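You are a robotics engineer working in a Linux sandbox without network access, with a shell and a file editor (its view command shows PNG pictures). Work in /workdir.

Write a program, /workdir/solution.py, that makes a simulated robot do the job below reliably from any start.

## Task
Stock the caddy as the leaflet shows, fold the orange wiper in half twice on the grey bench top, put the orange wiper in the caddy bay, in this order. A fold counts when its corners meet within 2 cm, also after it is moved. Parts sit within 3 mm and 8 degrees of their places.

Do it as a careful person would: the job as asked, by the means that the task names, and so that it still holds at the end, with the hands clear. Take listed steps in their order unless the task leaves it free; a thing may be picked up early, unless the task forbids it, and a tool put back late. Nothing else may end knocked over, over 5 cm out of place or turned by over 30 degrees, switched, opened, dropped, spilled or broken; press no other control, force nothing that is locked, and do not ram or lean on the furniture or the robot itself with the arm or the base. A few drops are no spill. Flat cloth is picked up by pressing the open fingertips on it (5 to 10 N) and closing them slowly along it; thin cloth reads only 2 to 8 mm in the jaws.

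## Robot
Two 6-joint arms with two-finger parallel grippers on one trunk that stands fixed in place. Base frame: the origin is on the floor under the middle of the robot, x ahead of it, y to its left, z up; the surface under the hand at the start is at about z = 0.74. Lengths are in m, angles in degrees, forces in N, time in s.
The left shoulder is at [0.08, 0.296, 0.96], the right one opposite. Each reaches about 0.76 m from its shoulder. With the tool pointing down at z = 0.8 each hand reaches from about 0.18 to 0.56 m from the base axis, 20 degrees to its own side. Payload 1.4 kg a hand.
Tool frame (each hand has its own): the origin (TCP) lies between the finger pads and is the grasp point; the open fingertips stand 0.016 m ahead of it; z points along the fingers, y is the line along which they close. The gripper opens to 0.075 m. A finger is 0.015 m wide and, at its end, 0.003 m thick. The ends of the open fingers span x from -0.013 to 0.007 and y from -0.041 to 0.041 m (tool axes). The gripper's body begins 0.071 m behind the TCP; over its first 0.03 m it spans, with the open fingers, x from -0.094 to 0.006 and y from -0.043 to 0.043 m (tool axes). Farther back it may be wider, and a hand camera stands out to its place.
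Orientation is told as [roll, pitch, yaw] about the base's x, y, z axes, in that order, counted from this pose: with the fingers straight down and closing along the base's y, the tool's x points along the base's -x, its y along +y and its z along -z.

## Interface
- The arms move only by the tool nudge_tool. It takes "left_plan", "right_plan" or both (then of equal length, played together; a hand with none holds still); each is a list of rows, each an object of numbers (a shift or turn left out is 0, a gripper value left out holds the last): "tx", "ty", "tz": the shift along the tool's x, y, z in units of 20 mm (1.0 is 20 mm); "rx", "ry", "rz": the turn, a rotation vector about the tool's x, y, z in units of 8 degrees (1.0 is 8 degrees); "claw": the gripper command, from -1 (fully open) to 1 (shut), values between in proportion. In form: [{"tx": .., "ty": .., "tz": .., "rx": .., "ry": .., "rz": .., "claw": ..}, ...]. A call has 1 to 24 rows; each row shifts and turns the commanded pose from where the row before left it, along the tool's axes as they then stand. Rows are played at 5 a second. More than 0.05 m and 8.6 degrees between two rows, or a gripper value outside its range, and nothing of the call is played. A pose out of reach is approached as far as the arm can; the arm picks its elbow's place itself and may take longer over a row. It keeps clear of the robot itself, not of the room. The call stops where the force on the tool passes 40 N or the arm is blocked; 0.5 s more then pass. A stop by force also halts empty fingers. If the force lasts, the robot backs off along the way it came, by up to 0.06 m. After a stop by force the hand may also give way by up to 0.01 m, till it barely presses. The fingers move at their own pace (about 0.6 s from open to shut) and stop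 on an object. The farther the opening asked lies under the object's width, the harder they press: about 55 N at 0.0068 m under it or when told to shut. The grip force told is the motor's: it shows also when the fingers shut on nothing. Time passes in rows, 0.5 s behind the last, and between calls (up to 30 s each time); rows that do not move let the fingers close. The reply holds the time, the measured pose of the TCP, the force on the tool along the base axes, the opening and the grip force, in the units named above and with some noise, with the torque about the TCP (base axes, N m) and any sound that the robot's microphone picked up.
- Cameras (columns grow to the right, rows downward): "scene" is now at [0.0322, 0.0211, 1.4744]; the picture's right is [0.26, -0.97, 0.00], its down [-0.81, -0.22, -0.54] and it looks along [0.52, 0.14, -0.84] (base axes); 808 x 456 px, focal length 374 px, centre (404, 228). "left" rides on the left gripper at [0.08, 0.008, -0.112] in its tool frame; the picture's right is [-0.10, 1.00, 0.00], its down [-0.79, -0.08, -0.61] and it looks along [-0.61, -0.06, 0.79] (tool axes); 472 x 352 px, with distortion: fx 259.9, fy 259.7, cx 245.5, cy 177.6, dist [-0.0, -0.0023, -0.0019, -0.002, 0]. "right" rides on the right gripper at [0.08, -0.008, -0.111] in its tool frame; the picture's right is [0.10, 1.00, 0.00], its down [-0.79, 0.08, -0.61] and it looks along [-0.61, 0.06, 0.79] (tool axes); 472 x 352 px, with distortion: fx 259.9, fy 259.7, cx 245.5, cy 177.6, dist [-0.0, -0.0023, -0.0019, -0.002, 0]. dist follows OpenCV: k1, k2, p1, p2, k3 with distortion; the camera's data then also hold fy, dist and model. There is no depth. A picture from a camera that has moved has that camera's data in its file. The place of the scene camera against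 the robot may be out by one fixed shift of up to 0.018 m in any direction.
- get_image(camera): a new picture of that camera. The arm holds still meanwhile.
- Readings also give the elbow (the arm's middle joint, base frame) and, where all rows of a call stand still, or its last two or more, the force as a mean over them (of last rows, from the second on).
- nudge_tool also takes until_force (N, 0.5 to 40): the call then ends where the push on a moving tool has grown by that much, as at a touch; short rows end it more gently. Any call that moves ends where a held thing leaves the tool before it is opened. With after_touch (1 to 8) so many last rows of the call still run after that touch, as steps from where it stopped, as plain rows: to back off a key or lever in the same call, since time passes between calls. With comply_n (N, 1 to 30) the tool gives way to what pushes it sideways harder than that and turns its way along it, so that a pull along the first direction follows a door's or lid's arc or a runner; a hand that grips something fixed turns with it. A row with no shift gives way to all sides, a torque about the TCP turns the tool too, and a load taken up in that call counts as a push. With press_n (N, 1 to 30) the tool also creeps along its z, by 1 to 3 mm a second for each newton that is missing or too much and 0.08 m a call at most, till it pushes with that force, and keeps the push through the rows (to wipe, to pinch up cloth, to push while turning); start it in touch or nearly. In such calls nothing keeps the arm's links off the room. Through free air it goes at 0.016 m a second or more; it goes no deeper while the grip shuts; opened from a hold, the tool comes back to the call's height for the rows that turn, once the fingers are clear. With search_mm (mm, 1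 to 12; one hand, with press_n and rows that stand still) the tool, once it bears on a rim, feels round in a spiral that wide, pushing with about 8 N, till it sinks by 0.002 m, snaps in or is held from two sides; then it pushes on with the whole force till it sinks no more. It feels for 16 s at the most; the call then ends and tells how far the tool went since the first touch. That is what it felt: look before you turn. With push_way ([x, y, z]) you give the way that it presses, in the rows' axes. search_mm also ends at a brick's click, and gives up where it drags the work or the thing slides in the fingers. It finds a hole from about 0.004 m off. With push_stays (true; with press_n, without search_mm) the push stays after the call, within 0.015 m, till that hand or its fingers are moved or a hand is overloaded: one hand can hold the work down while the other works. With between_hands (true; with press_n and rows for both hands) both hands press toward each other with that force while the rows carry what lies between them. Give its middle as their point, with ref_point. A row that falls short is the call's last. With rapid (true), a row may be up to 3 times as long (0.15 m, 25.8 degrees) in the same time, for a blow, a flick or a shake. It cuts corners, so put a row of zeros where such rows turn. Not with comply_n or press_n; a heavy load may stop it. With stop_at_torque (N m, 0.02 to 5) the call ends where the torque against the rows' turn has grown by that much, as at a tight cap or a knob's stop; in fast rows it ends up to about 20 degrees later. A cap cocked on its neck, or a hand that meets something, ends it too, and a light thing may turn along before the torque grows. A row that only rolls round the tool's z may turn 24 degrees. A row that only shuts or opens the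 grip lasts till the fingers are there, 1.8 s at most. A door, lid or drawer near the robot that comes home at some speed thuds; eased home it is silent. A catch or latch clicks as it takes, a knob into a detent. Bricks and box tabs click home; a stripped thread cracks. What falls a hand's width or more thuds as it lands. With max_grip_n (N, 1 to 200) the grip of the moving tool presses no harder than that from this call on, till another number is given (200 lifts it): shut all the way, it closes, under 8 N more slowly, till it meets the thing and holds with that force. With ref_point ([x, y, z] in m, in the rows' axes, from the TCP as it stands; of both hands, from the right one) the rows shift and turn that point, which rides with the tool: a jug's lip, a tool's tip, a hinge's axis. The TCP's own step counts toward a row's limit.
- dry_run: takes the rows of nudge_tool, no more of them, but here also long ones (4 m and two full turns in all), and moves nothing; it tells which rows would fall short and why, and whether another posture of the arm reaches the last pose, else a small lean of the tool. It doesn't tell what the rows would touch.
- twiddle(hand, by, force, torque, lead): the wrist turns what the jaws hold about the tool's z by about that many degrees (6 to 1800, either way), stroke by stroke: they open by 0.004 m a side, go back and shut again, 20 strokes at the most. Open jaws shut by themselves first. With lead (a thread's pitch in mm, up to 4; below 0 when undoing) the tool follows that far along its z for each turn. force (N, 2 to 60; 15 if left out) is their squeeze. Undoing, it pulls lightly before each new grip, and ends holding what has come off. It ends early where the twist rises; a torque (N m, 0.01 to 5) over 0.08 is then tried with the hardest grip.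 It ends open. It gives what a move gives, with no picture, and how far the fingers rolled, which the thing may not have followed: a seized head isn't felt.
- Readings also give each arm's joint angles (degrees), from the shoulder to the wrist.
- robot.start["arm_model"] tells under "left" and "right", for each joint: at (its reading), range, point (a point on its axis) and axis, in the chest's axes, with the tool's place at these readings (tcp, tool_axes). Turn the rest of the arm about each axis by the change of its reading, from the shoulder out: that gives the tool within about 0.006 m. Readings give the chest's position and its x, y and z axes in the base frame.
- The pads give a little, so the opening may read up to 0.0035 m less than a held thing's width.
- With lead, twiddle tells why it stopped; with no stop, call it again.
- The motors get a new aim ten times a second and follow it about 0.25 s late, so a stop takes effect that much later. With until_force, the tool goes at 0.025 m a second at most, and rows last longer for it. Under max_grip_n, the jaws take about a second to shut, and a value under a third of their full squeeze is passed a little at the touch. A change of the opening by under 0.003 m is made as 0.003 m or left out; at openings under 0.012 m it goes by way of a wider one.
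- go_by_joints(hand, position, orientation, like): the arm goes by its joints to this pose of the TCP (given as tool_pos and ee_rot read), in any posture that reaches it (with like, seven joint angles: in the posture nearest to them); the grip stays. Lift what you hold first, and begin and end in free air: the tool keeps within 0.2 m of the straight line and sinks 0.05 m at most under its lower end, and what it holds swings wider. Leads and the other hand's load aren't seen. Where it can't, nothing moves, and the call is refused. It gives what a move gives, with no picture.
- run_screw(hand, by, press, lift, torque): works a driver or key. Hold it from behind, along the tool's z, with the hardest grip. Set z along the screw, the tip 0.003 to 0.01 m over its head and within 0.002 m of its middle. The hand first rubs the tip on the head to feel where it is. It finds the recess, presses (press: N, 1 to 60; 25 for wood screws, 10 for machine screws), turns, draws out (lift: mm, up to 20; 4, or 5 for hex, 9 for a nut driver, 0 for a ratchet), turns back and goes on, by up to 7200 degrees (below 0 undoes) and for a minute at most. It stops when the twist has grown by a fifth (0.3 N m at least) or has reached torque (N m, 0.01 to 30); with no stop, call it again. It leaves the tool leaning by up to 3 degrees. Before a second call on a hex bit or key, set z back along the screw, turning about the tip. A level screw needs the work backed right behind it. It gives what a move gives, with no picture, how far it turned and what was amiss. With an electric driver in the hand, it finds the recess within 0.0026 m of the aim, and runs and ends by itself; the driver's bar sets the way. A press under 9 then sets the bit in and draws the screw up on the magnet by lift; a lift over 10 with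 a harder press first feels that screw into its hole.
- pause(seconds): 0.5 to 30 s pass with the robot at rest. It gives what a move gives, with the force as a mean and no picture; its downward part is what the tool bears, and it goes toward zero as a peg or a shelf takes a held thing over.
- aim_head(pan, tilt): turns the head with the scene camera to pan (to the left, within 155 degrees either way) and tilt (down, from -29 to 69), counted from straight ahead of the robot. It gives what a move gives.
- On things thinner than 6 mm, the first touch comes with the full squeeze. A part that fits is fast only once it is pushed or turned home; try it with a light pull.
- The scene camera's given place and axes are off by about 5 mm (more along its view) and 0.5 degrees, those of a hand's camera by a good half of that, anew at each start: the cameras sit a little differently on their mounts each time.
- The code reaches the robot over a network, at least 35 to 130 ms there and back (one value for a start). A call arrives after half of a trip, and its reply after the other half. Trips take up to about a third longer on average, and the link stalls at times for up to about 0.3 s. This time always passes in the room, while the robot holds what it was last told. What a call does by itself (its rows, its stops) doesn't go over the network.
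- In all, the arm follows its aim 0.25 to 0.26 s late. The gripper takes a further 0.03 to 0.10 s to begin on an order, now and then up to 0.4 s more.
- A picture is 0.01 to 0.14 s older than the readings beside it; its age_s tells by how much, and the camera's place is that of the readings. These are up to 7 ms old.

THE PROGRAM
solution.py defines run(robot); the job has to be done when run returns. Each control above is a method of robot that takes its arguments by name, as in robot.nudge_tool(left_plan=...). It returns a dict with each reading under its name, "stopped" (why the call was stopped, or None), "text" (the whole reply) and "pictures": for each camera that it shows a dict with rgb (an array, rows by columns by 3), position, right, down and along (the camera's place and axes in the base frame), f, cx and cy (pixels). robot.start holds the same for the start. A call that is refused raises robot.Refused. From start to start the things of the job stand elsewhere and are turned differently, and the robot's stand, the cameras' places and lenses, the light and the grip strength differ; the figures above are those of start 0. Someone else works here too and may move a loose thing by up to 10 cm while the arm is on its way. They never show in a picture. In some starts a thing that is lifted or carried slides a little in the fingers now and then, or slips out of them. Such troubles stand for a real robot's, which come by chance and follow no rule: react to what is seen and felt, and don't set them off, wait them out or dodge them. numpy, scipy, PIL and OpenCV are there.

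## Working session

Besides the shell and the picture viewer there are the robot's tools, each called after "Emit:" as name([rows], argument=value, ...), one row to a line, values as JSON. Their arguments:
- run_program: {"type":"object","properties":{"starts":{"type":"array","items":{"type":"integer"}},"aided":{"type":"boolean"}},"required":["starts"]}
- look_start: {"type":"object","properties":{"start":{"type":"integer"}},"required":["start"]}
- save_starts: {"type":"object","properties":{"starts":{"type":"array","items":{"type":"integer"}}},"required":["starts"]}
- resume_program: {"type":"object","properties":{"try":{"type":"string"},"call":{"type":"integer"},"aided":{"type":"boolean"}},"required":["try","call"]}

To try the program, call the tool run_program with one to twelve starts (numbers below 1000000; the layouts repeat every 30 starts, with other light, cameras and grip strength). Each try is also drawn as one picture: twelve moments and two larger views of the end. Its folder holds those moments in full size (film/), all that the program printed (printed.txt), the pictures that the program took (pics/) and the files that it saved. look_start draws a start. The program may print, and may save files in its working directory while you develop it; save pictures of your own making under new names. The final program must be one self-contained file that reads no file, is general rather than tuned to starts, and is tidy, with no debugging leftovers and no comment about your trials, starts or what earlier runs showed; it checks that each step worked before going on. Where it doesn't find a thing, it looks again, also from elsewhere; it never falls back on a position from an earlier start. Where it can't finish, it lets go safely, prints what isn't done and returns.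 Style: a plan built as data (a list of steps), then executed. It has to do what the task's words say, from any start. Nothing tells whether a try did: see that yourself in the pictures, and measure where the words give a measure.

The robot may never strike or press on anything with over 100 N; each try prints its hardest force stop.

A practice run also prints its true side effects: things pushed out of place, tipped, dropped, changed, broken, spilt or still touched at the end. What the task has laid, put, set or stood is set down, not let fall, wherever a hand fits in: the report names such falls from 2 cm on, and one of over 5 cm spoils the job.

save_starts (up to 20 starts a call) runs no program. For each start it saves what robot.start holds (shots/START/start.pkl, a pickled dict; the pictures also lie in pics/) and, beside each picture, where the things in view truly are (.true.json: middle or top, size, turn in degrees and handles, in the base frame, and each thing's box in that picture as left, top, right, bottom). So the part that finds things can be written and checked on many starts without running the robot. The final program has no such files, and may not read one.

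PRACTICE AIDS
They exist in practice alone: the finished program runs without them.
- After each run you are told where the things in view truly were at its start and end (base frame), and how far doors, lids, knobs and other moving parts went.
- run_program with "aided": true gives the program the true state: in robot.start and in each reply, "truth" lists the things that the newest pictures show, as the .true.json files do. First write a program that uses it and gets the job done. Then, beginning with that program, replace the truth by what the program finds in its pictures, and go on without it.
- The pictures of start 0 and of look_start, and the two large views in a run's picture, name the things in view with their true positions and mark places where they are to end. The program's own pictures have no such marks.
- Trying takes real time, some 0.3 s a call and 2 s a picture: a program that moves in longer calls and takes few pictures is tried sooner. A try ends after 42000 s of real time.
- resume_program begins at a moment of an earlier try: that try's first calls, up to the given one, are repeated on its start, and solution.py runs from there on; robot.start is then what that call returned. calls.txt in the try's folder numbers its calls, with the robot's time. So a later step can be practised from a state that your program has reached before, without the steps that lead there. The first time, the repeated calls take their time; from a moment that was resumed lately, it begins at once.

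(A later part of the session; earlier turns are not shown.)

```bash
cd /workdir/dev; cat dbg.py build.py L.sh; cat c6.py c8lib.py; cat src/20_view.py
```

```text
# ---- dev only
import pickle as _pk, time as _time, os as _os
np.set_printoptions(precision=4, suppress=True, linewidth=200)
class _D: n=0; t0=_time.time(); truth={}; calls=0; time=0; on=True; last=None; tag=''
def dbg(*a):
    if _D.on: print(f'[{_time.time()-_D.t0:.0f}s c{_D.calls} t{_D.time}]',*a,file=open('log.txt','a'))
    else: print(*a)
def dbg_move(rig,hand,reply,options):
    arm=rig.arms[hand]
    print(f'c{_D.calls} t{reply["time"]}',hand,'at',arm.point,'lag',np.round((arm.command[:3,3]-arm.read[:3,3])*1e3,1),round(gap(arm.command,arm.read)[1],1),'F',arm.force,'open',arm.opening,options,reply['stopped'],
          [l for l in reply['text'].split('\n') if not l.startswith(('left_','right_','time:','chest','head pan')) and 'joints allow' not in l],file=open('moves.txt','a'))
def dbg_view(rig,camera,view):
    d=dict(vars(view)); d['rgb']=np.clip(np.round(view.rgb),0,255).astype(np.uint8)
    view.n=_D.n
    _pk.dump(dict(view=d,cam=camera,truth=_D.truth,calls=_D.calls),open(f'v{_D.n:03d}_{camera}.pkl','wb')); _D.n+=1
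def dbg_save(name,**k):
    if _D.on: _pk.dump(k,open(f's{_D.n:03d}_{name}.pkl','wb'))
def dbg_img(name,im):
    if _D.on: cv2.imwrite(f'i{_D.n:03d}_{name}.png',np.clip(im,0,255).astype(np.uint8)[...,::-1])
class Rec:
    def __init__(s,r):
        s._r=r; s.start=r.start; s.Refused=r.Refused; s._t(r.start)
    def _t(s,rep):
        _D.last=rep; _D.time=rep.get('time',_D.time)
        _D.truth={**_D.truth,**{t['name']:t for t in rep.get('truth') or []}}
    def __getattr__(s,n):
        def f(**k):
            rep=getattr(s._r,n)(**k); _D.calls+=1; s._t(rep); return rep
        return f
def load_view(f):
    d=_pk.load(open(f,'rb')); v=View.__new__(View); vars(v).update(d['view']); v.rgb=v.rgb.astype(np.float32); v.truth=d['truth']; v.cam=d['cam']; v.calls=d['calls']; return v
def start_sig(robot):
    p=robot.start['pictures']; return tuple(np.round(np.r_[p['scene']['position'],robot.start['head pan, tilt']],3).tolist())
def dev_setup(robot,park=True):
    rig=Rig(robot); sig=start_sig(robot) if 'left' in robot.start.get('pictures',{}) else None
    if park:
        rig.swing({h:park_pose(h) for h in SIDE}); rig.take(robot.aim_head(pan=0,tilt=57))
    if sig in _CAL or (sig is None and _USE):
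        c=_CAL[sig or _USE]
        for h,a in rig.arms.items(): a.errors,a.camera_error=map(np.array,c['arms'][h])
        rig.scene_error=np.array(c['scene']); caddy=np.array(c['caddy'])
    else:
        view=rig.look('scene'); seen=find_caddy(view)
        caddy=calibrate(rig,seen)
        rig.scene_error=fit_scene_camera(view,caddy,seen)
    dbg_save('cal',sig=sig,caddy=caddy,arms={h:(a.errors,a.camera_error) for h,a in rig.arms.items()},scene=rig.scene_error)
    _D.caddy=caddy
    return rig,caddy
def mine(points):
    T=_D.truth
    if 'care caddy' in T: c=T['care caddy']; P=caddy_pose(*c['centre'][:2],c['yaw']+90)
    elif 'caddy bay' in T: c=T['caddy bay']; P=caddy_pose(*(c.get('top') or c['centre'])[:2],c['yaw']+90)@pose_of([0.05,0,0])
    else: return np.array(points)
    return carry(_D.caddy@np.linalg.inv(P),points)
def W(tag=''):
    if 'orange wiper' not in _D.truth: return
    w=_D.truth['orange wiper']; c=mine(w['own_corners']); dbg('wiper',tag,np.round(c,3).tolist(),w['lies_open'],w['top_z'],'sides',np.round(np.linalg.norm(c-np.roll(c,1,0),axis=1),3)); return c
def dev_room(caddy):
    cx,cy=caddy[:2,3]
    return Room(caddy,cx-0.19,cy+0.385,((cx+0.235,cy-0.36,0.7),(cx+0.5,cy+0.22,1.06)),{k:Part(k,at_height(carry(caddy,k.socket),BAY_Z)) for k in KINDS})
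#!/usr/bin/env python3
"""build.py [exp.py|dev|final] [start to use when resuming] : solution.py from src/ (+ dbg + experiment); also lib.py for offline use"""
import sys,glob,os,re,pickle
import numpy as np
os.chdir(os.path.dirname(os.path.abspath(__file__)))
src=''.join(open(f).read() for f in sorted(glob.glob('src/*.py')))
cal=pickle.load(open('calcache.pkl','rb')) if os.path.exists('calcache.pkl') else {}
L=lambda a:np.round(a,6).tolist()
for f in sorted(glob.glob('../runs/*/s*_cal.pkl')):
    c=pickle.load(open(f,'rb'))
    if c.get('sig'): cal[c['sig']]=dict(start=int(f.split('/')[2].split('start')[1]),caddy=L(c['caddy']),scene=L(c['scene']),arms={h:(L(a),L(b)) for h,(a,b) in c['arms'].items()})
pickle.dump(cal,open('calcache.pkl','wb'))
use=[s for s,c in cal.items() if len(sys.argv)>2 and c['start']==int(sys.argv[2])]
d=open('dbg.py').read()+f'\n_CAL={cal!r}\n_USE={use[0] if use else None}\n'
open('lib.py','w').write(src+'\n'+d+'\n_D.on=False\n')
if len(sys.argv)>1:
    if sys.argv[1]=='final':
        out=''.join(l for l in src.splitlines(True) if not l.rstrip().endswith('#dbg')).rstrip()+'\n'
    else:
        out=src+'\n'+d+'\n'+(open(sys.argv[1]).read() if sys.argv[1]!='dev' else '')+'\n_run=run\ndef run(robot):\n    try: _run(Rec(robot))\n    except Exception:\n        import traceback; dbg(traceback.format_exc()[-900:])\n'
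    compile(out,'solution.py','exec'); open('../solution.py','w').write(out)
#!/bin/bash
# L.sh RUN [cols] [scale] [lo] [hi] [filter]
cd /workdir/dev; grep -v "] track .* [0-9]\{1,2\}\.[0-9]$" ../runs/$1/log.txt | grep -v "${X:-zzz}" | grep -v '^    ~\|^    \^' | sed 's/np.float64//g; s/array//g; s/\[[0-9]*s c/[c/' | cut -c1-${C:-230}; python3 mv.py $1 ${4:-0} ${5:-999} ${2:-5} ${3:-1} $6
def FE(tag):
    c=W(tag); d=lambda i,j:np.linalg.norm(c[i]-c[j]); dbg(tag,'fold1 err',np.round(min([d(0,1),d(2,3)],[d(0,3),d(1,2)],key=max),4),'all',round(max(d(i,j) for i in range(4) for j in range(i)),4))
def survey(rig,tag):
    o=Outline(rig.look('scene')); dbg(tag,round(o.area,4),[(np.round(c.point[:2],3).tolist(),round(c.angle),c.lengths.tolist(),round(c.blunt,3)) for c in o.corners]); FE(tag); return o
def flatten(rig,room,o,x_far,left_y,inset):
    c={'left':o.farthest(45),'right':o.farthest(-45)}; way=unit(c['left']-c['right'])
    motion=taking(c['left'],90-heading_of(way),np.array([x_far,left_y,WIPER_Z]))
    holds=choose_holds(room,{h:pinches_near(o,c[h],way,inset) for h in SIDE},motion)
    dbg(take_holds(rig,room,holds,lambda h,seen:pose_of(seen.offset_from(o,holds[h].pinch.place))))
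    ends={h:shifted(k.end,[0,-SIDE[h]*0.019,0]) for h,k in holds.items()}
    ends=lay_wiper(rig,room,ends,0,0.29,drag=0.02,taut=True)
    touch_down(rig,ends)
    rig.sweep({h:np.array([0,SIDE[h]*0.025,-0.003]) for h in SIDE},0.003,PINCH_OPENING)
    travel(rig,room,{h:park_pose(h) for h in SIDE})
def fold1(rig,room,o,x_end):
    q={h:[o.corner_near(o.farthest(SIDE[h]*a)) for a in (45,135)] for h in SIDE}
    def pinch(h,a,b): return (a+b)/2+level(heading_of(a-b)-90*SIDE[h])*0.010
    P={h:pinch(h,*q[h]) for h in SIDE}; across=P['left']-P['right']
    motion=taking(P['left'],90-heading_of(across),np.array([x_end,P['left'][1],WIPER_Z]))
    holds=choose_holds(room,{h:pinches_along(P[h],q[h][0]-q[h][1]) for h in SIDE},motion)
    def adjust(h,seen):
        a,b=[seen.corner_near(p) for p in q[h]]; dbg('hem',h,a,b,np.linalg.norm(a-b)); return taking(P[h],0,pinch(h,a,b))
    dbg(take_holds(rig,room,holds,adjust,0.09))
    ends=lay_wiper(rig,room,{h:k.end for h,k in holds.items()},180,0.14,drag=0.05)
    rig.look('scene'); FE('laid1'); rig.look('left'); rig.look('right')
    let_go(rig,room,SIDE,0.02)
def fold2(rig,room,o,y_end,opening):
    q=[o.corner_near(o.farthest(a)) for a in (45,135,-135,-45)]; h='right'
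    def mid(q): return np.mean(q,0),unit(q[0]+q[1]-q[2]-q[3])
    P,way=mid(q); motion=taking(P,90-heading_of(way),np.array([P[0],y_end,WIPER_Z]))
    holds=choose_holds(room,{h:pinches_along(P,way,opening)},motion)
    def adjust(h,seen):
        r=[seen.corner_near(q[k]) for k in (0,3)]; dbg('ends',r,q); w=unit(r[0]-r[1])
        return taking(P,0,P+w*((np.mean(r,0)-P)@w))
    dbg(take_holds(rig,room,holds,adjust,0.10))
    ends=lay_wiper(rig,room,{h:holds[h].end},90,0.14,drag=0.05)
    rig.look('scene'); FE('laid2'); rig.look('right')
    let_go(rig,room,[h],0.025)
def run(robot):
    rig,caddy=dev_setup(robot,park=False); room=dev_room(caddy); cx,cy=caddy[:2,3]
    o=survey(rig,'start')
    for k in range(4):
        try: flatten(rig,room,o,0.53,cy-0.15,0.012+0.003*k)
        except Trouble as e: dbg(e); let_go(rig,room,SIDE)
        o=survey(rig,'flat')
        if o.area>0.083: break
    fold1(rig,room,o,0.30)
    fold2(rig,room,survey(rig,'fold1'),cy-0.17,0.05)
    survey(rig,'fold2')
exec_=None
def FE(tag):
    c=W(tag); d=lambda i,j:np.linalg.norm(c[i]-c[j]); dbg(tag,'fold1 err',np.round(min([d(0,1),d(2,3)],[d(0,3),d(1,2)],key=max),4),'all',round(max(d(i,j) for i in range(4) for j in range(i)),4))
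def survey(rig,tag):
    o=Outline(rig.look('scene')); dbg(tag,round(o.area,4),[(np.round(c.point[:2],3).tolist(),round(c.angle),c.lengths.tolist(),round(c.blunt,3)) for c in o.corners]); FE(tag); return o
def scrape(rig,room,h,o,edge,inward,inset=0.020,outside=0.012,force=8,roll=3,lead=0.012):
    arm=rig.arms[h]; opening=inset+outside; way=level(inward)
    heading=min((inward-90,inward+90),key=lambda a:abs(wrapped(a-heading_of(edge-arm_root(h))))); sgn=np.sign(level(heading+90)@way)
    pose=pinch_poses(room,h,Pinch(edge+way*(inset-outside)/2,heading,opening))[0][1]
    pose=at_tip(carry(pose,FINGER_END),Rotation.from_rotvec(level(heading)*roll*sgn,degrees=True).as_matrix()@pose[:3,:3])
    travel(rig,room,{h:shifted(pose,0.04*UP)},height=BENCH_Z+0.06,opening=opening)
    seen=Outline(rig.look(h)); near=seen.points[seen.sure&(np.linalg.norm(np.cross(seen.points-edge,way),axis=1)<0.04)&(np.linalg.norm(seen.points-edge,axis=1)<0.06)]
    off=np.median((near-edge)@way); dbg('edge off',off,len(near)); pose=shifted(pose,way*off)
    touch_down(rig,{h:pose}); t0=tip_of(arm.pose)
    for _ in range(3):
        if not rig.sweep({h:way*(opening/2+lead)*arm.opening/opening},arm.opening,0,press_n=force,push_way=(-arm.read[2,:3]).tolist()): break
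    dbg('scraped',arm.opening,'moved',tip_of(arm.pose)-t0,'from edge',(tip_of(arm.pose)-edge)@way-off,arm.force); rig.look(h)
    rig.lift_off([h],0.04); dbg('lifted',arm.opening); return pose
# ---------------------------------------------------------------- pictures


class View:
    """A picture without lens distortion, and the pose of its camera."""

    def __init__(self, picture):
        self.focal = np.array([picture["f"], picture.get("fy", picture["f"])])
        self.centre = np.array([picture["cx"], picture["cy"]])
        self.rgb = picture["rgb"].astype(np.float32)
        if "dist" in picture:
            matrix = np.r_[np.c_[np.diag(self.focal), self.centre], [UP]]
            maps = cv2.initUndistortRectifyMap(matrix, np.asarray(picture["dist"], float), None, matrix,
                                               self.rgb.shape[1::-1], cv2.CV_32FC1)
            self.rgb = cv2.remap(self.rgb, *maps, cv2.INTER_LINEAR, borderMode=cv2.BORDER_REPLICATE)
        axes = np.stack([picture["right"], picture["down"], picture["along"]], 1)
        self.given = self.pose = pose_of(picture["position"], Rotation.from_matrix(axes).as_matrix())
        self.read = self.tool = self.opening = None

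    @property
    def eye(self):
        return self.pose[:3, 3]

    @cached_property
    def smooth(self):
        return blurred(self.rgb, 0.7)

    def project(self, points, pose=None):
        pose = self.pose if pose is None else pose
        local = (np.asarray(points) - pose[:3, 3]) @ pose[:3, :3]
        return local[..., :2] / np.maximum(local[..., 2:], 1e-3) * self.focal + self.centre

    def rays(self, pixels):
        flat = (np.asarray(pixels, float) - self.centre) / self.focal
        return unit(np.concatenate([flat, np.ones_like(flat[..., :1])], -1) @ self.pose[:3, :3].T)

    def on_plane(self, pixels, z):
        rays = self.rays(pixels)
        return self.eye + rays * (z - self.eye[2]) / np.minimum(rays[..., 2:], -1e-3)

    def inside(self, pixels, border=2):
        return ((pixels >= border) & (pixels < np.array(self.rgb.shape[1::-1]) - 1 - border)).all(-1)

    def sample(self, pixels, image=None):
        image = self.rgb if image is None else image
        places = pixels.reshape(-1, pixels.shape[-2], 2).astype(np.float32)
        values = cv2.remap(image, places, None, cv2.INTER_LINEAR, borderMode=cv2.BORDER_REPLICATE)
        return values.reshape(pixels.shape[:-1] + image.shape[2:])


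class Chart:
    """A level grid of cells; rows run along the base's x, columns along its y."""

    def __init__(self, low, high, cell):
        self.low, self.cell = np.array(low[:2], float), cell
        self.shape = tuple(np.ceil((np.array(high[:2]) - self.low) / cell).astype(int) + 1)

    def points(self, z):
        places = self.place(np.moveaxis(np.indices(self.shape), 0, -1))
        return np.concatenate([places, np.full(self.shape + (1,), z)], -1)

    def place(self, cells):
        return self.low + np.asarray(cells) * self.cell

    def cells(self, points):
        return (np.asarray(points)[..., :2] - self.low) / self.cell

    def read(self, values, points, outside=0.0):
        cells = np.moveaxis(self.cells(points), -1, 0)
        return ndimage.map_coordinates(values.astype(float), cells, order=1, cval=outside)


def blurred(image, sigma):
    return cv2.GaussianBlur(image.astype(np.float32), (0, 0), sigma)


def tint(rgb):
    """Colour without brightness."""
    logs = np.log(np.asarray(rgb, np.float32) + 20)
    return logs - logs.mean(-1, keepdims=True)


def largest_patch(mask):
    labels, count = ndimage.label(mask)
    return labels == 1 + np.argmax(np.bincount(labels.ravel())[1:]) if count else mask


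def peaks(scores, places):
    """Where each row of scores is highest, between the evenly spaced places; how high; if inside."""
    best = np.clip(scores.argmax(1), 1, len(places) - 2)
    before, top, after = (scores[np.arange(len(best)), best + k] for k in (-1, 0, 1))
    share = np.clip((before - after) / np.minimum(2 * (before - 2 * top + after), -1e-6), -1, 1)
    return places[best] + share * (places[1] - places[0]), top, (top >= before) & (top >= after)


def image_normals(view, points, tangents, pose=None):
    """Pixels of points on a curve and the curve's unit normals in the picture."""
    pixels = view.project(points, pose)
    along = view.project(points + 1e-4 * tangents, pose) - pixels
    return pixels, unit(np.stack([along[..., 1], -along[..., 0]], -1))
```

```bash
cd /workdir/dev; cat c10.py c11.py; cat src/25_things.py | sed -n 1,140p
```

```text
exec_=None
def FE(tag):
    c=W(tag); d=lambda i,j:np.linalg.norm(c[i]-c[j]); dbg(tag,'fold1 err',np.round(min([d(0,1),d(2,3)],[d(0,3),d(1,2)],key=max),4),'all',round(max(d(i,j) for i in range(4) for j in range(i)),4))
def survey(rig,tag):
    o=Outline(rig.look('scene')); dbg(tag,round(o.area,4),[(np.round(c.point[:2],3).tolist(),round(c.angle),c.lengths.tolist(),round(c.blunt,3)) for c in o.corners]); FE(tag); return o
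def scrape(rig,room,h,o,edge,inward,inset=0.020,outside=0.012,force=8,roll=3,lead=0.012):
    arm=rig.arms[h]; opening=inset+outside; way=level(inward)
    heading=min((inward-90,inward+90),key=lambda a:abs(wrapped(a-heading_of(edge-arm_root(h))))); sgn=np.sign(level(heading+90)@way)
    pose=pinch_poses(room,h,Pinch(edge+way*(inset-outside)/2,heading,opening))[0][1]
    pose=at_tip(carry(pose,FINGER_END),Rotation.from_rotvec(level(heading)*roll*sgn,degrees=True).as_matrix()@pose[:3,:3])
    travel(rig,room,{h:shifted(pose,0.04*UP)},height=BENCH_Z+0.06,opening=opening)
    seen=Outline(rig.look(h)); near=seen.points[seen.sure&(np.linalg.norm(np.cross(seen.points-edge,way),axis=1)<0.04)&(np.linalg.norm(seen.points-edge,axis=1)<0.06)]
    off=np.median((near-edge)@way); dbg('edge off',off,len(near)); pose=shifted(pose,way*off)
    touch_down(rig,{h:pose}); t0=tip_of(arm.pose)
    for _ in range(3):
        if not rig.sweep({h:way*(opening/2+lead)*arm.opening/opening},arm.opening,0,press_n=force,push_way=(-arm.read[2,:3]).tolist()): break
    dbg('scraped',arm.opening,'moved',tip_of(arm.pose)-t0,'from edge',(tip_of(arm.pose)-edge)@way-off,arm.force); rig.look(h)
    rig.lift_off([h],0.04); dbg('lifted',arm.opening); return pose

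def press_close(rig,h,shift,force=8):
    arm=rig.arms[h]; o0=arm.opening
    for _ in range(3):
        if not rig.sweep({h:shift*arm.opening/o0},arm.opening,0,press_n=force,push_way=(-arm.read[2,:3]).tolist()): break
def slide_top(rig,room,h,place,by):
    pose=pinch_poses(room,h,Pinch(place,0,0.075))[0][1]
    travel(rig,room,{h:shifted(pose,0.03*UP)},opening=0.075); touch_down(rig,{h:pose}); t0=tips(rig)[h]
    rig.push(h,-0.004*UP)
    for _ in range(4):
        rest=by-(tips(rig)[h]-t0); rest[2]=0
        if np.linalg.norm(rest)>0.002: rig.push(h,rest,step=0.005)
    dbg('slid',tips(rig)[h]-t0,rig.arms[h].force); rig.move(h,shifted(rig.arms[h].pose,0.03*UP)); W('slid')
def run(robot):
    rig,caddy=dev_setup(robot,park=False); room=dev_room(caddy); cx,cy=caddy[:2,3]
    o=survey(rig,'strip'); q=[o.corner_near(o.farthest(a)) for a in (45,135,-135,-45)]
    O,N=(q[1]+q[2])/2,(q[0]+q[3])/2; way=unit(N-O)
    slide_top(rig,room,'right',O+way*0.045,-way*0.028)
    travel(rig,room,{'right':park_pose('right')})
    o=survey(rig,'strip'); q=[o.corner_near(o.farthest(a)) for a in (45,135,-135,-45)]
    O,N=(q[1]+q[2])/2,(q[0]+q[3])/2; way=unit(N-O); hd=heading_of(way)
    def edge(h,p,way):
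        seen=Outline(rig.look(h)); near=seen.points[seen.sure&(np.linalg.norm(np.cross(seen.points-p,way),axis=1)<0.04)&(np.linalg.norm(seen.points-p,axis=1)<0.06)]
        off=np.median((near-p)@way); dbg('edge off',h,off,len(near)); return p+way*off
    h='right'; ax=tool_axes(hd,-10); front=FINGER_END+[-0.011,0,0]
    pr=lambda p:pose_of(p-way*0.004-ax@front,ax)
    travel(rig,room,{h:shifted(pr(N),0.04*UP)},opening=0.04); N=edge(h,N,way)
    touch_down(rig,{h:pr(N)}); rig.look(h); press_close(rig,h,np.zeros(3)); dbg('N',rig.arms[h].opening); rig.look(h); rig.lift_off([h],0.035); W('N')
    h='left'; pl=lambda p:pinch_poses(room,h,Pinch(p+way*0.008,hd-90,0.04))[0][1]
    pose=pl(O); pose=at_tip(carry(pose,FINGER_END),Rotation.from_rotvec(level(hd-90)*5,degrees=True).as_matrix()@tool_axes(hd-90,35)); 
    dbg('gap',balls_apart(balls_at('left',pose),balls_at('right',rig.arms['right'].pose)))
    travel(rig,room,{h:shifted(pose,0.04*UP)},opening=0.04); pose=shifted(pose,edge(h,O,way)-O)
    touch_down(rig,{h:pose}); rig.look(h); t0=tips(rig)[h]; press_close(rig,h,way*0.028); dbg('O',rig.arms[h].opening,tips(rig)[h]-t0); rig.look(h); rig.lift_off([h],0.035); W('O')
    t=tips(rig); goal=np.array([0,cy-0.16-t['left'][1],0])
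    ends={h:at_tip(at_height(t[h]+goal,WIPER_Z),rig.arms[h].pose[:3,:3]) for h in SIDE}
    lay_wiper(rig,room,ends,90,0.14,drag=0.04); FE('laid2'); rig.look('left'); rig.look('right')
    let_go(rig,room,SIDE,0.02); survey(rig,'fold2')
    travel(rig,room,{'right':tool_pose([0.36,cy-0.24,0.86],0,0)},opening=0.075); rig.look('right')
exec_=None
def FE(tag):
    c=W(tag); d=lambda i,j:np.linalg.norm(c[i]-c[j]); dbg(tag,'fold1 err',np.round(min([d(0,1),d(2,3)],[d(0,3),d(1,2)],key=max),4),'all',round(max(d(i,j) for i in range(4) for j in range(i)),4))
def survey(rig,tag):
    o=Outline(rig.look('scene')); dbg(tag,round(o.area,4),[(np.round(c.point[:2],3).tolist(),round(c.angle),c.lengths.tolist(),round(c.blunt,3)) for c in o.corners]); FE(tag); return o
def scrape(rig,room,h,o,edge,inward,inset=0.020,outside=0.012,force=8,roll=3,lead=0.012):
    arm=rig.arms[h]; opening=inset+outside; way=level(inward)
    heading=min((inward-90,inward+90),key=lambda a:abs(wrapped(a-heading_of(edge-arm_root(h))))); sgn=np.sign(level(heading+90)@way)
    pose=pinch_poses(room,h,Pinch(edge+way*(inset-outside)/2,heading,opening))[0][1]
    pose=at_tip(carry(pose,FINGER_END),Rotation.from_rotvec(level(heading)*roll*sgn,degrees=True).as_matrix()@pose[:3,:3])
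    travel(rig,room,{h:shifted(pose,0.04*UP)},height=BENCH_Z+0.06,opening=opening)
    seen=Outline(rig.look(h)); near=seen.points[seen.sure&(np.linalg.norm(np.cross(seen.points-edge,way),axis=1)<0.04)&(np.linalg.norm(seen.points-edge,axis=1)<0.06)]
    off=np.median((near-edge)@way); dbg('edge off',off,len(near)); pose=shifted(pose,way*off)
    touch_down(rig,{h:pose}); t0=tip_of(arm.pose)
    for _ in range(3):
        if not rig.sweep({h:way*(opening/2+lead)*arm.opening/opening},arm.opening,0,press_n=force,push_way=(-arm.read[2,:3]).tolist()): break
    dbg('scraped',arm.opening,'moved',tip_of(arm.pose)-t0,'from edge',(tip_of(arm.pose)-edge)@way-off,arm.force); rig.look(h)
    rig.lift_off([h],0.04); dbg('lifted',arm.opening); return pose

def press_close(rig,h,shift,force=8):
    arm=rig.arms[h]; o0=arm.opening
    for _ in range(3):
        if not rig.sweep({h:shift*arm.opening/o0},arm.opening,0,press_n=force,push_way=(-arm.read[2,:3]).tolist()): break
def clip(rig,room,h,edge,way,inset,outside,roll,z=WIPER_Z,lead=0.012):
    arm=rig.arms[h]; opening=inset+outside; inward=heading_of(way)
    heading=min((inward-90,inward+90),key=lambda a:abs(wrapped(a-heading_of(edge-arm_root(h))))); sgn=np.sign(level(heading+90)@way)
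    pose=pinch_poses(room,h,Pinch(at_height(edge+way*(inset-outside)/2,z),heading,opening))[0][1]; flat=pose
    pose=at_tip(carry(pose,FINGER_END),Rotation.from_rotvec(level(heading)*roll*sgn,degrees=True).as_matrix()@pose[:3,:3])
    travel(rig,room,{h:shifted(pose,0.04*UP)},opening=opening); touch_down(rig,{h:pose}); rig.look(h); t0=tips(rig)[h]
    press_close(rig,h,way*(opening/2+lead)); dbg('clip',arm.opening,tips(rig)[h]-t0); rig.lift_off([h],0.04); rig.look(h); dbg('lifted',arm.opening); W('clip')
    return heading,sgn
def flip(rig,room,h,start,end,heading,sgn,depth,height):
    way=unit(at_height(end-start,0)); t=tips(rig)[h]; last=at_height(end-way*depth,WIPER_Z); peak=at_height((start+end)/2,BENCH_Z+height)
    pe=pinch_poses(room,h,Pinch(last,heading))[0][1]
    lead_wiper(rig,room,{h:np.r_[line(t,peak,4),line(peak,last+UP*0.035,4)]},{h:pe},step=0.02)
    rig.move(h,shifted(pe,0.016*UP),step=0.01); rig.settle({h:shifted(pe,0.016*UP)},0.002); rig.look(h)
    rig.sweep({h:way*0.012+0.01*UP},0.003,0.04); travel(rig,room,{h:park_pose(h)}); rig.look('scene'); return W('flipped')
def run(robot):
    rig,caddy=dev_setup(robot,park=False); room=dev_room(caddy); cx,cy=caddy[:2,3]; h='right'
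    o=survey(rig,'strip'); q=[o.corner_near(o.farthest(a))+[0,-0.005,0] for a in (45,135,-135,-45)]
    way=unit(q[1]-q[2]); inn=unit(q[3]-q[2]); a,b=q[2]+inn*0.014,q[1]+inn*0.014
    hd,sg=clip(rig,room,h,a,way,0.025,0.012,8); c=flip(rig,room,h,a,b,hd,sg,0.016,0.12)
    K0=(c[0]+c[1])/2
    for k in (2,3):
        way=unit(at_height(K0-c[k],0)); hd,sg=clip(rig,room,h,c[k],way,0.030,0.008,3,z=c[k][2]+0.004); c=flip(rig,room,h,c[k],K0,hd,sg,0.022,0.085)
    FE('end')
# ---------------------------------------------------------------- the caddy and its parts

CADDY_HALF = np.array([0.15, 0.10])
DECK_Z = BENCH_Z + 0.024
BAY_Z = BENCH_Z + 0.004
BAY_MIDDLE, BAY_HALF = np.array([-0.05, 0.0, 0.0]), 0.096

# How the parts' paints look beside a bench top of (128, 128, 128).
PAINTS = {
    "orange": (175, 90, 25), "blue": (40, 75, 160), "yellow": (180, 140, 20), "white": (195, 188, 180),
    "pink": (185, 90, 125), "brown": (125, 72, 38), "green": (18, 100, 35), "black": (35, 34, 34),
    "red": (145, 22, 22), "purple": (85, 40, 125), "gold": (165, 125, 35), "beige": (165, 145, 115),
    "lens": (140, 160, 170),
}


@dataclass(frozen=True)
class Kind:
    """A part as the leaflet shows it: the step it goes in at, its socket and its shape.

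    The shape lists height, radius (both in mm) and the paint of the band that ends there,
    from the foot up; the body's straight side is its first band after the foot's taper.
    """

    name: str
    step: int
    row: int
    column: int
    ring: float
    shape: tuple
    label: tuple = (0, 0)

    @property
    def socket(self):
        """The socket's mouth in the caddy's frame."""
        return np.array([(0.121, 0.072)[self.row], 0.037 * (2 - self.column), DECK_Z])

    @cached_property
    def heights(self):
        return np.array([band[0] for band in self.shape]) / 1000

    @cached_property
    def radii(self):
        return np.array([band[1] for band in self.shape]) / 1000

    @property
    def paint(self):
        return self.shape[2][2]

    @property
    def radius(self):
        return self.radii[2]

    @property
    def length(self):
        return self.heights[-1]

    def radius_at(self, heights):
        return np.interp(heights, self.heights, self.radii)


def body(paint, radius, height):
    return (0, radius - 2.5, None), (4, radius, paint), (height, radius, paint)


def brush(handle, bristles):
    return body(handle, 9, 49) + ((55, 6.5, handle), (63, 6.2, None), (81, 7.5, bristles), (82, 6.5, bristles),
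                                  (82, 0, bristles))


def gauge(paint):
    return body(paint, 7, 45) + ((48, 4.5, paint), (48, 2.4, paint), (65, 2.4, None), (65, 0, None))


KINDS = [
    Kind("oil bottle", 2, 0, 0, 0.0168, body("orange", 14, 52) + (
        (61, 7.5, "orange"), (69, 7.5, "red"), (71, 3, "red"), (88, 1.2, "red"), (88, 0, "red")), (22, 43)),
    Kind("spirit bottle", 2, 0, 1, 0.0158, body("blue", 13, 54) + (
        (62, 7.5, "blue"), (75, 7.5, "white"), (75, 0, "white")), (22, 43)),
    Kind("grease pot", 2, 0, 2, 0.0158, body("yellow", 13, 39) + (
        (39, 13.5, "yellow"), (49, 13.5, "yellow"), (49, 0, "yellow")), (19, 37)),
    Kind("polish bottle", 3, 0, 3, 0.0147, body("white", 12, 49) + (
        (56, 7.5, "white"), (69, 7.5, "black"), (69, 0, "black")), (24, 40)),
    Kind("swab tube", 3, 0, 4, 0.0127, body("pink", 10, 70) + (
        (70, 10.5, "pink"), (80, 10.5, "white"), (80, 0, "white")), (28, 55)),
    Kind("brass brush", 4, 1, 0, 0.0117, brush("brown", "gold")),
    Kind("go gauge", 4, 1, 1, 0.0097, gauge("green")),
    Kind("loupe", 4, 1, 2, 0.0137, body("black", 11, 42) + ((42, 9.5, "black"), (42, 0, "lens"))),
    Kind("no-go gauge", 5, 1, 3, 0.0097, gauge("red")),
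    Kind("bristle brush", 5, 1, 4, 0.0118, brush("purple", "beige")),
]


@dataclass
class Part:
    """Where a part is: the middle of its foot and the unit vector toward its top."""

    kind: Kind
    foot: np.ndarray
    axis: np.ndarray = field(default_factory=UP.copy)
    seated: bool = False

    @property
    def middle(self):
        return self.foot + self.axis * self.kind.length / 2

    @property
    def tilt(self):
        return np.degrees(np.arccos(np.clip(self.axis[2], -1, 1)))

    def moved(self, motion):
        return Part(self.kind, carry(motion, self.foot), motion[:3, :3] @ self.axis)

    def distance(self, points):
        """How far points lie outside the part."""
        offsets = points - self.foot
        along = offsets @ self.axis
        aside = np.sqrt(np.maximum((offsets**2).sum(-1) - along**2, 0))
        kind = self.kind
        wide = kind.radii > kind.radius - 0.001
        stages = (kind.radii.max(), kind.heights[wide].max() + 0.003), (kind.radii[4:].max(), kind.length)
        gaps = [(aside - radius, np.maximum(along - top, -along)) for radius, top in stages]
        return np.min([np.minimum(np.maximum(a, b), 0) + np.hypot(np.maximum(a, 0), np.maximum(b, 0))
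                       for a, b in gaps], 0)


def caddy_pose(x, y, heading):
    """The caddy's frame: on the floor under its middle, x toward the deck."""
    return pose_of([x, y, 0], Rotation.from_euler("z", heading, degrees=True).as_matrix())
```

```bash
cd /workdir/dev
cat > mock.py <<'E'
from lib import *
import lib
class MockRig(Rig):
    def __init__(s):
        s.arms={h:Arm(h) for h in SIDE}; s.log=[]
        for h,a in s.arms.items(): a.read=a.command=park_pose(h); a.force=np.zeros(3); a.opening=0.003
    def play(s,ways,opening=None,**k):
        for goals in zip(*ways.values()):
            for h,g in zip(ways,goals): s.arms[h].read=s.arms[h].command=g
            s.log.append({h:a.read for h,a in s.arms.items()})
    def look(s,c): pass
    def put(s,poses):
        for h,p in poses.items(): s.arms[h].read=s.arms[h].command=p
def desc(p):
    z=p[:3,2]; return f"tip{np.round(tip_of(p),2)} hd{heading_of(-p[:3,0]):.0f} tilt{np.degrees(np.arccos(-z[2])):.0f}>{heading_of(z):.0f}"
def report(rig,room,every=3):
    for i,l in enumerate(rig.log):
        b={h:balls_at(h,p,0.01) for h,p in l.items()}
        if i%every==0 or i==len(rig.log)-1: print(i,'|'.join(desc(p)+f" sp{solve_arm(h,p[:3,3],p[:3,:3])[1]:.3f} cl{room.clearance(b[h]):.3f}" for h,p in l.items()),f"gap{balls_apart(*b.values()):.3f}")
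    rig.log=[]
lib.W=lambda *a:None
E
python3 build.py; cat > f1.py <<'E'
from mock import *
for cx,cy in ((.498,.055),(.348,.055),(.448,.205)):
  room=dev_room(caddy_pose(cx,cy,0)); 
  xm=max(cx-0.19+0.165,0.42); yl=min(cy-0.125,0.0)
  for turn in (70,90):
    print('---',cx,cy,turn)
    P={'left':np.array([xm,yl-0.01,WIPER_Z]),'right':np.array([xm,yl-0.29,WIPER_Z])}
    mid=(P['left']+P['right'])/2
    motion=taking(mid,turn,np.array([xm,yl-0.015-(0.05 if turn==70 else 0),WIPER_Z]))
    try:
        holds=choose_holds(room,{h:pinches_along(P[h],level(0)) for h in SIDE},motion)
        rig=MockRig(); rig.put({h:shifted(k.start,0.03*UP) for h,k in holds.items()})
        lay_wiper(rig,room,{h:k.end for h,k in holds.items()},turn,0.14,drag=0.04); report(rig,room,4)
    except Trouble as e: print(e)
    O=carry(motion,mid); way=level(turn)
    Q={'left':O-0.005*way,'right':O-0.145*way}
    m2=taking(O,90-turn,np.array([cx-0.19+0.04 if cx>.4 else 0.28,yl-0.015,WIPER_Z]))
    try:
        holds=choose_holds(room,{h:pinches_along(Q[h],level(turn+90)) for h in SIDE},m2)
    except Trouble as e: print(e)
E
python3 f1.py
```

```text
--- 0.498 0.055 70
chosen [(np.float64(2.5), -90, array([ 0.473, -0.08 ,  0.742]), [30, 10]), (np.float64(3.1), -90, array([ 0.473, -0.36 ,  0.742]), [0, 25])]
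track left 9 2.9
track right 9 0.0
track left 9 0.0
track right 9 0.0
0 tip[ 0.47 -0.08  0.79] hd-81 tilt27>-87 sp0.017 cl0.039|tip[ 0.47 -0.36  0.79] hd-81 tilt3>-20 sp0.108 cl0.100 gap0.127
4 tip[ 0.4  -0.11  0.87] hd-46 tilt28>-56 sp0.045 cl0.129|tip[ 0.49 -0.38  0.88] hd-47 tilt16>-20 sp0.092 cl0.182 gap0.130
8 tip[ 0.28 -0.23  0.88] hd-12 tilt35>-58 sp0.050 cl0.020|tip[ 0.54 -0.33  0.88] hd-20 tilt25>-20 sp0.074 cl0.124 gap0.085
12 tip[ 0.31 -0.15  0.81] hd-18 tilt20>-47 sp0.057 cl0.050|tip[ 0.58 -0.24  0.81] hd-20 tilt25>-20 sp0.061 cl0.093 gap0.065
15 tip[ 0.33 -0.08  0.76] hd-20 tilt10>-20 sp0.054 cl0.034|tip[ 0.6  -0.18  0.76] hd-20 tilt25>-20 sp0.034 cl0.065 gap0.052
the hands cannot take the wiper where it lies
--- 0.498 0.055 90
chosen [(np.float64(4.9), -90, array([ 0.473, -0.08 ,  0.742]), [30, 35]), (np.float64(4.9), -90, array([ 0.473, -0.36 ,  0.742]), [0, 30])]
track left 9 2.1
track right 9 0.0
track left 9 0.0
track right 9 0.3
0 tip[ 0.47 -0.07  0.79] hd-79 tilt27>-80 sp0.026 cl0.039|tip[ 0.47 -0.36  0.79] hd-79 tilt4>-0 sp0.108 cl0.100 gap0.129
4 tip[ 0.41 -0.11  0.87] hd-30 tilt31>-43 sp0.058 cl0.123|tip[ 0.52 -0.36  0.88] hd-35 tilt19>-0 sp0.073 cl0.159 gap0.156
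8 tip[ 0.33 -0.24  0.88] hd17 tilt43>-32 sp0.052 cl0.024|tip[ 0.61 -0.24  0.88] hd-0 tilt30>-0 sp0.039 cl0.077 gap0.060
12 tip[ 0.33 -0.15  0.81] hd8 tilt37>-15 sp0.094 cl0.023|tip[ 0.61 -0.15  0.81] hd-0 tilt30>-0 sp0.040 cl0.077 gap0.070
15 tip[ 0.33 -0.08  0.76] hd-0 tilt35>-0 sp0.121 cl0.027|tip[ 0.61 -0.08  0.76] hd-6 tilt31>17 sp0.040 cl0.032 gap0.080
chosen [(np.float64(4.4), 270, array([ 0.473, -0.09 ,  0.742]), [30, 35]), (np.float64(6.3), 90, array([ 0.473, -0.23 ,  0.742]), [30, 30])]
--- 0.348 0.055 70
chosen [(np.float64(1.7), -90, array([ 0.42 , -0.08 ,  0.742]), [15, 15]), (np.float64(10.1), -90, array([ 0.42 , -0.36 ,  0.742]), [0, 50])]
track left 9 1.3
track right 9 0.0
track left 9 3.1
track right 9 0.4
0 tip[ 0.42 -0.07  0.79] hd-81 tilt14>-83 sp0.018 cl0.038|tip[ 0.42 -0.36  0.79] hd-81 tilt6>-20 sp0.172 cl0.099 gap0.100
4 tip[ 0.35 -0.11  0.88] hd-44 tilt21>-65 sp0.040 cl0.115|tip[ 0.43 -0.38  0.87] hd-50 tilt31>-20 sp0.206 cl0.140 gap0.127
8 tip[ 0.23 -0.23  0.88] hd-15 tilt27>-57 sp0.031 cl0.023|tip[ 0.49 -0.33  0.88] hd-20 tilt50>-20 sp0.230 cl0.074 gap0.052
12 tip[ 0.26 -0.15  0.81] hd-15 tilt23>-103 sp0.073 cl0.034|tip[ 0.52 -0.24  0.81] hd-20 tilt50>-20 sp0.208 cl0.043 gap0.047
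15 tip[ 0.28 -0.09  0.76] hd-17 tilt16>-74 sp0.115 cl0.030|tip[ 0.55 -0.18  0.76] hd-20 tilt50>-20 sp0.169 cl0.019 gap0.052
the hands cannot take the wiper where it lies
--- 0.348 0.055 90
chosen [(np.float64(3.9), -90, array([ 0.42 , -0.08 ,  0.742]), [15, 35]), (np.float64(10.0), -90, array([ 0.42 , -0.36 ,  0.742]), [0, 50])]
track left 9 2.3
track right 9 1.1
track left 9 7.7
track right 9 6.0
0 tip[ 0.42 -0.07  0.79] hd-79 tilt14>-72 sp0.023 cl0.037|tip[ 0.42 -0.36  0.79] hd-79 tilt6>-0 sp0.169 cl0.099 gap0.105
4 tip[ 0.36 -0.1   0.88] hd-35 tilt23>-15 sp0.031 cl0.100|tip[ 0.47 -0.36  0.87] hd-38 tilt31>-0 sp0.174 cl0.101 gap0.130
8 tip[ 0.27 -0.24  0.88] hd13 tilt29>-52 sp0.037 cl0.031|tip[ 0.56 -0.24  0.88] hd-10 tilt51>7 sp0.181 cl0.017 gap0.054
12 tip[ 0.28 -0.15  0.81] hd11 tilt29>-82 sp0.123 cl0.024|tip[ 0.56 -0.15  0.81] hd-16 tilt51>11 sp0.187 cl0.017 gap0.055
15 tip[ 0.27 -0.09  0.76] hd7 tilt19>-73 sp0.151 cl0.019|tip[ 0.56 -0.08  0.76] hd-12 tilt51>8 sp0.161 cl0.017 gap0.050
chosen [(np.float64(4.7), 270, array([ 0.42 , -0.09 ,  0.742]), [20, 45]), (np.float64(6.1), 90, array([ 0.42 , -0.23 ,  0.742]), [40, 15])]
--- 0.448 0.205 70
chosen [(np.float64(1.0), -90, array([ 0.423, -0.01 ,  0.742]), [0, 0]), (np.float64(3.2), -90, array([ 0.423, -0.29 ,  0.742]), [0, 15])]
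track left 9 1.3
track right 9 0.0
track left 9 0.0
track right 9 0.0
0 tip[ 0.42 -0.01  0.79] hd-81 tilt0>0 sp0.016 cl0.101|tip[ 0.42 -0.29  0.79] hd-81 tilt2>-20 sp0.162 cl0.100 gap0.084
4 tip[ 0.35 -0.04  0.88] hd-46 tilt10>-90 sp0.034 cl0.154|tip[ 0.44 -0.31  0.88] hd-47 tilt9>-20 sp0.121 cl0.184 gap0.110
8 tip[ 0.23 -0.16  0.88] hd-19 tilt18>-90 sp0.045 cl0.053|tip[ 0.49 -0.26  0.88] hd-20 tilt15>-20 sp0.075 cl0.137 gap0.060
12 tip[ 0.26 -0.08  0.81] hd-20 tilt8>-90 sp0.082 cl0.030|tip[ 0.53 -0.17  0.81] hd-20 tilt15>-20 sp0.054 cl0.074 gap0.055
15 tip[ 0.29 -0.02  0.76] hd-20 tilt0>87 sp0.102 cl0.051|tip[ 0.55 -0.11  0.76] hd-20 tilt15>-20 sp0.022 cl0.051 gap0.051
chosen [(np.float64(4.9), 250, array([ 0.4213, -0.0697,  0.742 ]), [35, 30]), (np.float64(4.6), 70, array([ 0.3734, -0.2013,  0.742 ]), [30, 30])]
--- 0.448 0.205 90
chosen [(np.float64(4.1), -90, array([ 0.423, -0.01 ,  0.742]), [0, 40]), (np.float64(4.0), -90, array([ 0.423, -0.29 ,  0.742]), [0, 30])]
track left 9 1.3
track right 9 0.0
track left 9 10.5
track right 9 0.8
0 tip[ 0.42 -0.01  0.79] hd-79 tilt5>-0 sp0.031 cl0.099|tip[ 0.42 -0.29  0.79] hd-79 tilt4>-0 sp0.168 cl0.100 gap0.087
4 tip[ 0.36 -0.03  0.88] hd-36 tilt25>-0 sp0.073 cl0.097|tip[ 0.47 -0.29  0.88] hd-35 tilt19>-0 sp0.127 cl0.180 gap0.112
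8 tip[ 0.28 -0.17  0.88] hd11 tilt26>-33 sp0.068 cl0.025|tip[ 0.56 -0.17  0.88] hd-0 tilt30>-0 sp0.071 cl0.077 gap0.061
12 tip[ 0.28 -0.08  0.81] hd-23 tilt21>-62 sp0.134 cl0.026|tip[ 0.56 -0.08  0.81] hd-6 tilt31>17 sp0.077 cl0.077 gap0.053
15 tip[ 0.28 -0.01  0.76] hd-22 tilt27>-59 sp0.227 cl0.019|tip[ 0.56 -0.01  0.76] hd-6 tilt31>17 sp0.056 cl0.060 gap0.062
chosen [(np.float64(3.9), 270, array([ 0.423, -0.02 ,  0.742]), [30, 30]), (np.float64(5.2), 90, array([ 0.423, -0.16 ,  0.742]), [30, 30])]
```

```bash
cd /workdir; python3 - <<'E'
import json,glob,numpy as np
rows=[]
for s in range(30):
    T={}
    for f in glob.glob(f'shots/{s}/pics/000_*.true.json'):
        for t in json.load(open(f))['things']: T[t['name']]=t
    c=T['care caddy']['centre']; l=[t for n,t in T.items() if 'leaflet' in n]
    w=T.get('orange wiper')
    if s==25: print(l, list(T))
    rows.append((s,round(c[0],3),round(c[1],3),np.round(l[0].get('centre',l[0].get('top')),2).tolist() if l else None, l[0].get('yaw') if l else None))
for r in sorted(rows,key=lambda r:r[1:3]): print(*r,end='; ')
E
```

```text
[{'name': 'leaflet', 'centre': [0.707, -0.02, 0.873], 'size': [0.42, 0.193, 0.265], 'yaw': -88.0, 'tilt': 0, 'foot_top_z': [0.74, 1.005], 'box': [24, 210, 266, 359]}] ['oil bottle', 'spirit bottle', 'grease pot', 'polish bottle', 'swab tube', 'brass brush', 'go gauge', 'loupe', 'no-go gauge', 'bristle brush', 'orange wiper', 'grey bench top', 'caddy bay', 'care caddy', 'leaflet']
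25 0.348 0.055 [0.71, -0.02, 0.87] -88.0; 22 0.398 0.055 None None; 1 0.398 0.105 None None; 19 0.398 0.105 None None; 26 0.398 0.105 None None; 2 0.448 0.055 None None; 9 0.448 0.055 None None; 14 0.448 0.055 None None; 15 0.448 0.055 None None; 16 0.448 0.055 None None; 28 0.448 0.055 [0.74, 0.04, 0.87] -94.0; 4 0.448 0.105 None None; 11 0.448 0.105 None None; 12 0.448 0.105 None None; 13 0.448 0.105 None None; 21 0.448 0.105 None None; 0 0.448 0.155 None None; 20 0.448 0.155 None None; 5 0.448 0.205 None None; 7 0.448 0.205 None None; 10 0.498 0.055 None None; 17 0.498 0.055 None None; 23 0.498 0.055 None None; 24 0.498 0.055 None None; 27 0.498 0.055 None None; 3 0.498 0.105 None None; 8 0.498 0.105 None None; 18 0.498 0.105 None None; 6 0.498 0.155 None None; 29 0.498 0.155 None None; 
```

```bash
cd /workdir/dev; ls ../runs/025_start25/*.pkl | xargs -n1 basename | tr '\n' ' '; cat mv.py; cat ../runs/025_start25/log.txt | grep -v track | cut -c1-260 | tail -32
```

```text
s000_cal.pkl v000_scene.pkl v001_left.pkl v002_right.pkl v003_left.pkl v004_right.pkl v005_scene.pkl v006_scene.pkl v007_left.pkl v008_right.pkl v009_left.pkl v010_right.pkl v011_scene.pkl v012_scene.pkl v013_left.pkl v014_right.pkl v015_scene.pkl v016_right.pkl v017_right.pkl v018_scene.pkl v019_scene.pkl v020_right.pkl v021_scene.pkl import sys,pickle,cv2,numpy as np,glob
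from mont import mont
def vimg(f,box=None):
    d=pickle.load(open(f,'rb')); im=d['view']['rgb'][...,::-1]
    if d['cam']!='scene': im=cv2.resize(np.ascontiguousarray(im[::-1,::-1]),(348,260),interpolation=cv2.INTER_AREA)
    else: im=im[100:360,320:668] if box is None else im[box[1]:box[3],box[0]:box[2]]
    im=np.ascontiguousarray(im); cv2.putText(im,f.split('/')[-1][:-4],(3,12),0,0.45,(0,0,255),1); return im
if __name__=='__main__':
    lo,hi=int(sys.argv[2]),int(sys.argv[3]); cols=int(sys.argv[4]); sc=float(sys.argv[5]); ims=[]
    for run in sys.argv[1].split(','):
        fs=[f for f in sorted(glob.glob(f'../runs/{run}/v*.pkl')) if lo<=int(f.split('/')[-1][1:4])<=hi and (len(sys.argv)<7 or sys.argv[6] in f)]
        ims+=[vimg(f) for f in fs]; ims+=[ims[0]*0]*(-len(ims)%cols)
    mont(ims,'../view/v.png',cols,sc)
[94s c19 t161.1] span 0.2059 4.8 1.2
[95s c20 t161.1] wiper hanging [[0.165, -0.105, 0.779], [0.204, -0.123, 1.047], [0.223, -0.351, 1.059], [0.191, -0.383, 0.789]] 0.14 1.065 sides [0.28  0.272 0.229 0.274]
[129s c26 t172.0] touch left [ 0.0027 -0.0032  0.0044] [ 0.5 -0.2  1.5]
[135s c27 t174.0] touch right [ 0.0033  0.0012 -0.0012] [ 1.1 -0.4  0.2]
[149s c30 t182.5] flat 0.0844 [([0.26, -0.392], 97, [0.2, 0.212], np.float64(0.003)), ([0.539, -0.38], 85, [0.284, 0.156], np.float64(0.004)), ([0.525, -0.089], 95, [0.292, 0.292], np.float64(0.002)), ([0.234, -0.1], 89, [0.24, 0.292], np.float64(0.003))]
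[149s c30 t182.5] wiper flat [[0.234, -0.102, 0.744], [0.527, -0.089, 0.743], [0.539, -0.38, 0.741], [0.261, -0.393, 0.741]] 0.96 0.758 sides [0.292 0.293 0.291 0.279]
[149s c30 t182.5] flat fold1 err [0.2925 0.291 ] all 0.4131
[149s c30 t182.5] chosen [(np.float64(1.0), -88, array([ 0.3797, -0.1047,  0.742 ]), [15, 0]), (np.float64(3.1), -88, array([ 0.3991, -0.3764,  0.742 ]), [0, 0])]
[154s c32 t188.0] hem left [ 0.5242 -0.0949  0.742 ] [ 0.224  -0.1042  0.742 ] 0.3004232938223861
[155s c33 t188.0] hem right [ 0.5324 -0.3866  0.742 ] [ 0.251  -0.3994  0.742 ] 0.2816167142613075
[161s c38 t193.7] touch left [0.     0.     0.0023] [0.  0.3 1.1]
[165s c39 t195.3] touch right [ 0.0034  0.0004 -0.0016] [0.  0.  0.8]
[178s c40 t199.3] pinched left [ 0.0035 -0.0037  0.0015] [-0.47  1.01  5.82] 0.0024
[207s c43 t206.4] pinched right [ 0.0043  0.0016 -0.0038] [-1.58 -0.49  5.96] 0.0019
[212s c45 t207.6] {'left': 0.0024, 'right': 0.0019}
[226s c47 t211.7] wiper hanging [[0.461, -0.088, 0.778], [0.499, -0.091, 0.769], [0.493, -0.379, 0.779], [0.484, -0.376, 0.781]] 0.12 0.925 sides [0.289 0.039 0.288 0.01 ]
[242s c49 t216.1] wiper laid1 [[0.411, -0.07, 0.743], [0.432, -0.077, 0.741], [0.444, -0.368, 0.741], [0.429, -0.366, 0.741]] 0.49 0.784 sides [0.297 0.023 0.292 0.015]
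[242s c49 t216.1] laid1 fold1 err [0.0229 0.0151] all 0.3004
[251s c54 t222.9] fold1 0.044 [([0.301, -0.376], 86, [0.14, 0.304], np.float64(0.001)), ([0.445, -0.367], 94, [0.256, 0.148], np.float64(0.003)), ([0.431, -0.078], 108, [0.096, 0.248], np.float64(0.001)), ([0.283, -0.08], 87, [0.304, 0.128], np.float64(0.002))
[251s c54 t222.9] wiper fold1 [[0.411, -0.07, 0.742], [0.432, -0.078, 0.741], [0.445, -0.368, 0.741], [0.43, -0.365, 0.741]] 0.52 0.757 sides [0.296 0.023 0.291 0.015]
[251s c54 t222.9] fold1 fold1 err [0.0231 0.0153] all 0.3005
[251s c54 t222.9] chosen [(np.float64(0.3), 3, array([ 0.3649, -0.2253,  0.742 ]), [0, 0])]
[254s c56 t226.8] ends [array([ 0.4268, -0.0846,  0.742 ]), array([ 0.4422, -0.3683,  0.742 ])] [array([ 0.4309, -0.0782,  0.742 ]), array([ 0.2826, -0.08  ,  0.742 ]), array([ 0.3011, -0.3759,  0.742 ]), array([ 0.445 , -0.3672,  0.742 ])]
[260s c61 t232.5] touch right [ 0.0012  0.001  -0.0008] [0.6 0.6 2.4]
[297s c63 t240.7] pinched right [ 0.0022  0.002  -0.0025] [-0.7  -0.55  5.92] 0.0019
[305s c65 t242.0] {'right': 0.0019}
[315s c67 t244.9] wiper hanging [[0.291, -0.177, 0.741], [0.432, -0.298, 0.769], [0.436, -0.316, 0.77], [0.417, -0.363, 0.742]] 0.22 0.916 sides [0.225 0.187 0.019 0.058]
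[329s c69 t249.1] wiper laid2 [[0.286, -0.178, 0.744], [0.436, -0.25, 0.741], [0.458, -0.244, 0.741], [0.379, -0.337, 0.743]] 0.32 0.789 sides [0.184 0.167 0.022 0.122]
[329s c69 t249.1] laid2 fold1 err [0.1667 0.1218] all 0.1839
[337s c73 t254.4] fold2 0.0276 [([0.381, -0.338], 92, [0.092, 0.084], np.float64(0.005)), ([0.442, -0.274], 125, [0.032, 0.084], np.float64(0.0)), ([0.458, -0.24], 116, [0.14, 0.032], np.float64(0.001)), ([0.444, -0.101], 84, [0.104, 0.144], np.float64(0.005))
[337s c73 t254.4] wiper fold2 [[0.286, -0.178, 0.744], [0.436, -0.25, 0.741], [0.46, -0.244, 0.741], [0.379, -0.337, 0.743]] 0.34 0.789 sides [0.184 0.167 0.024 0.123]
[337s c73 t254.4] fold2 fold1 err [0.1667 0.1231] all 0.1857
```

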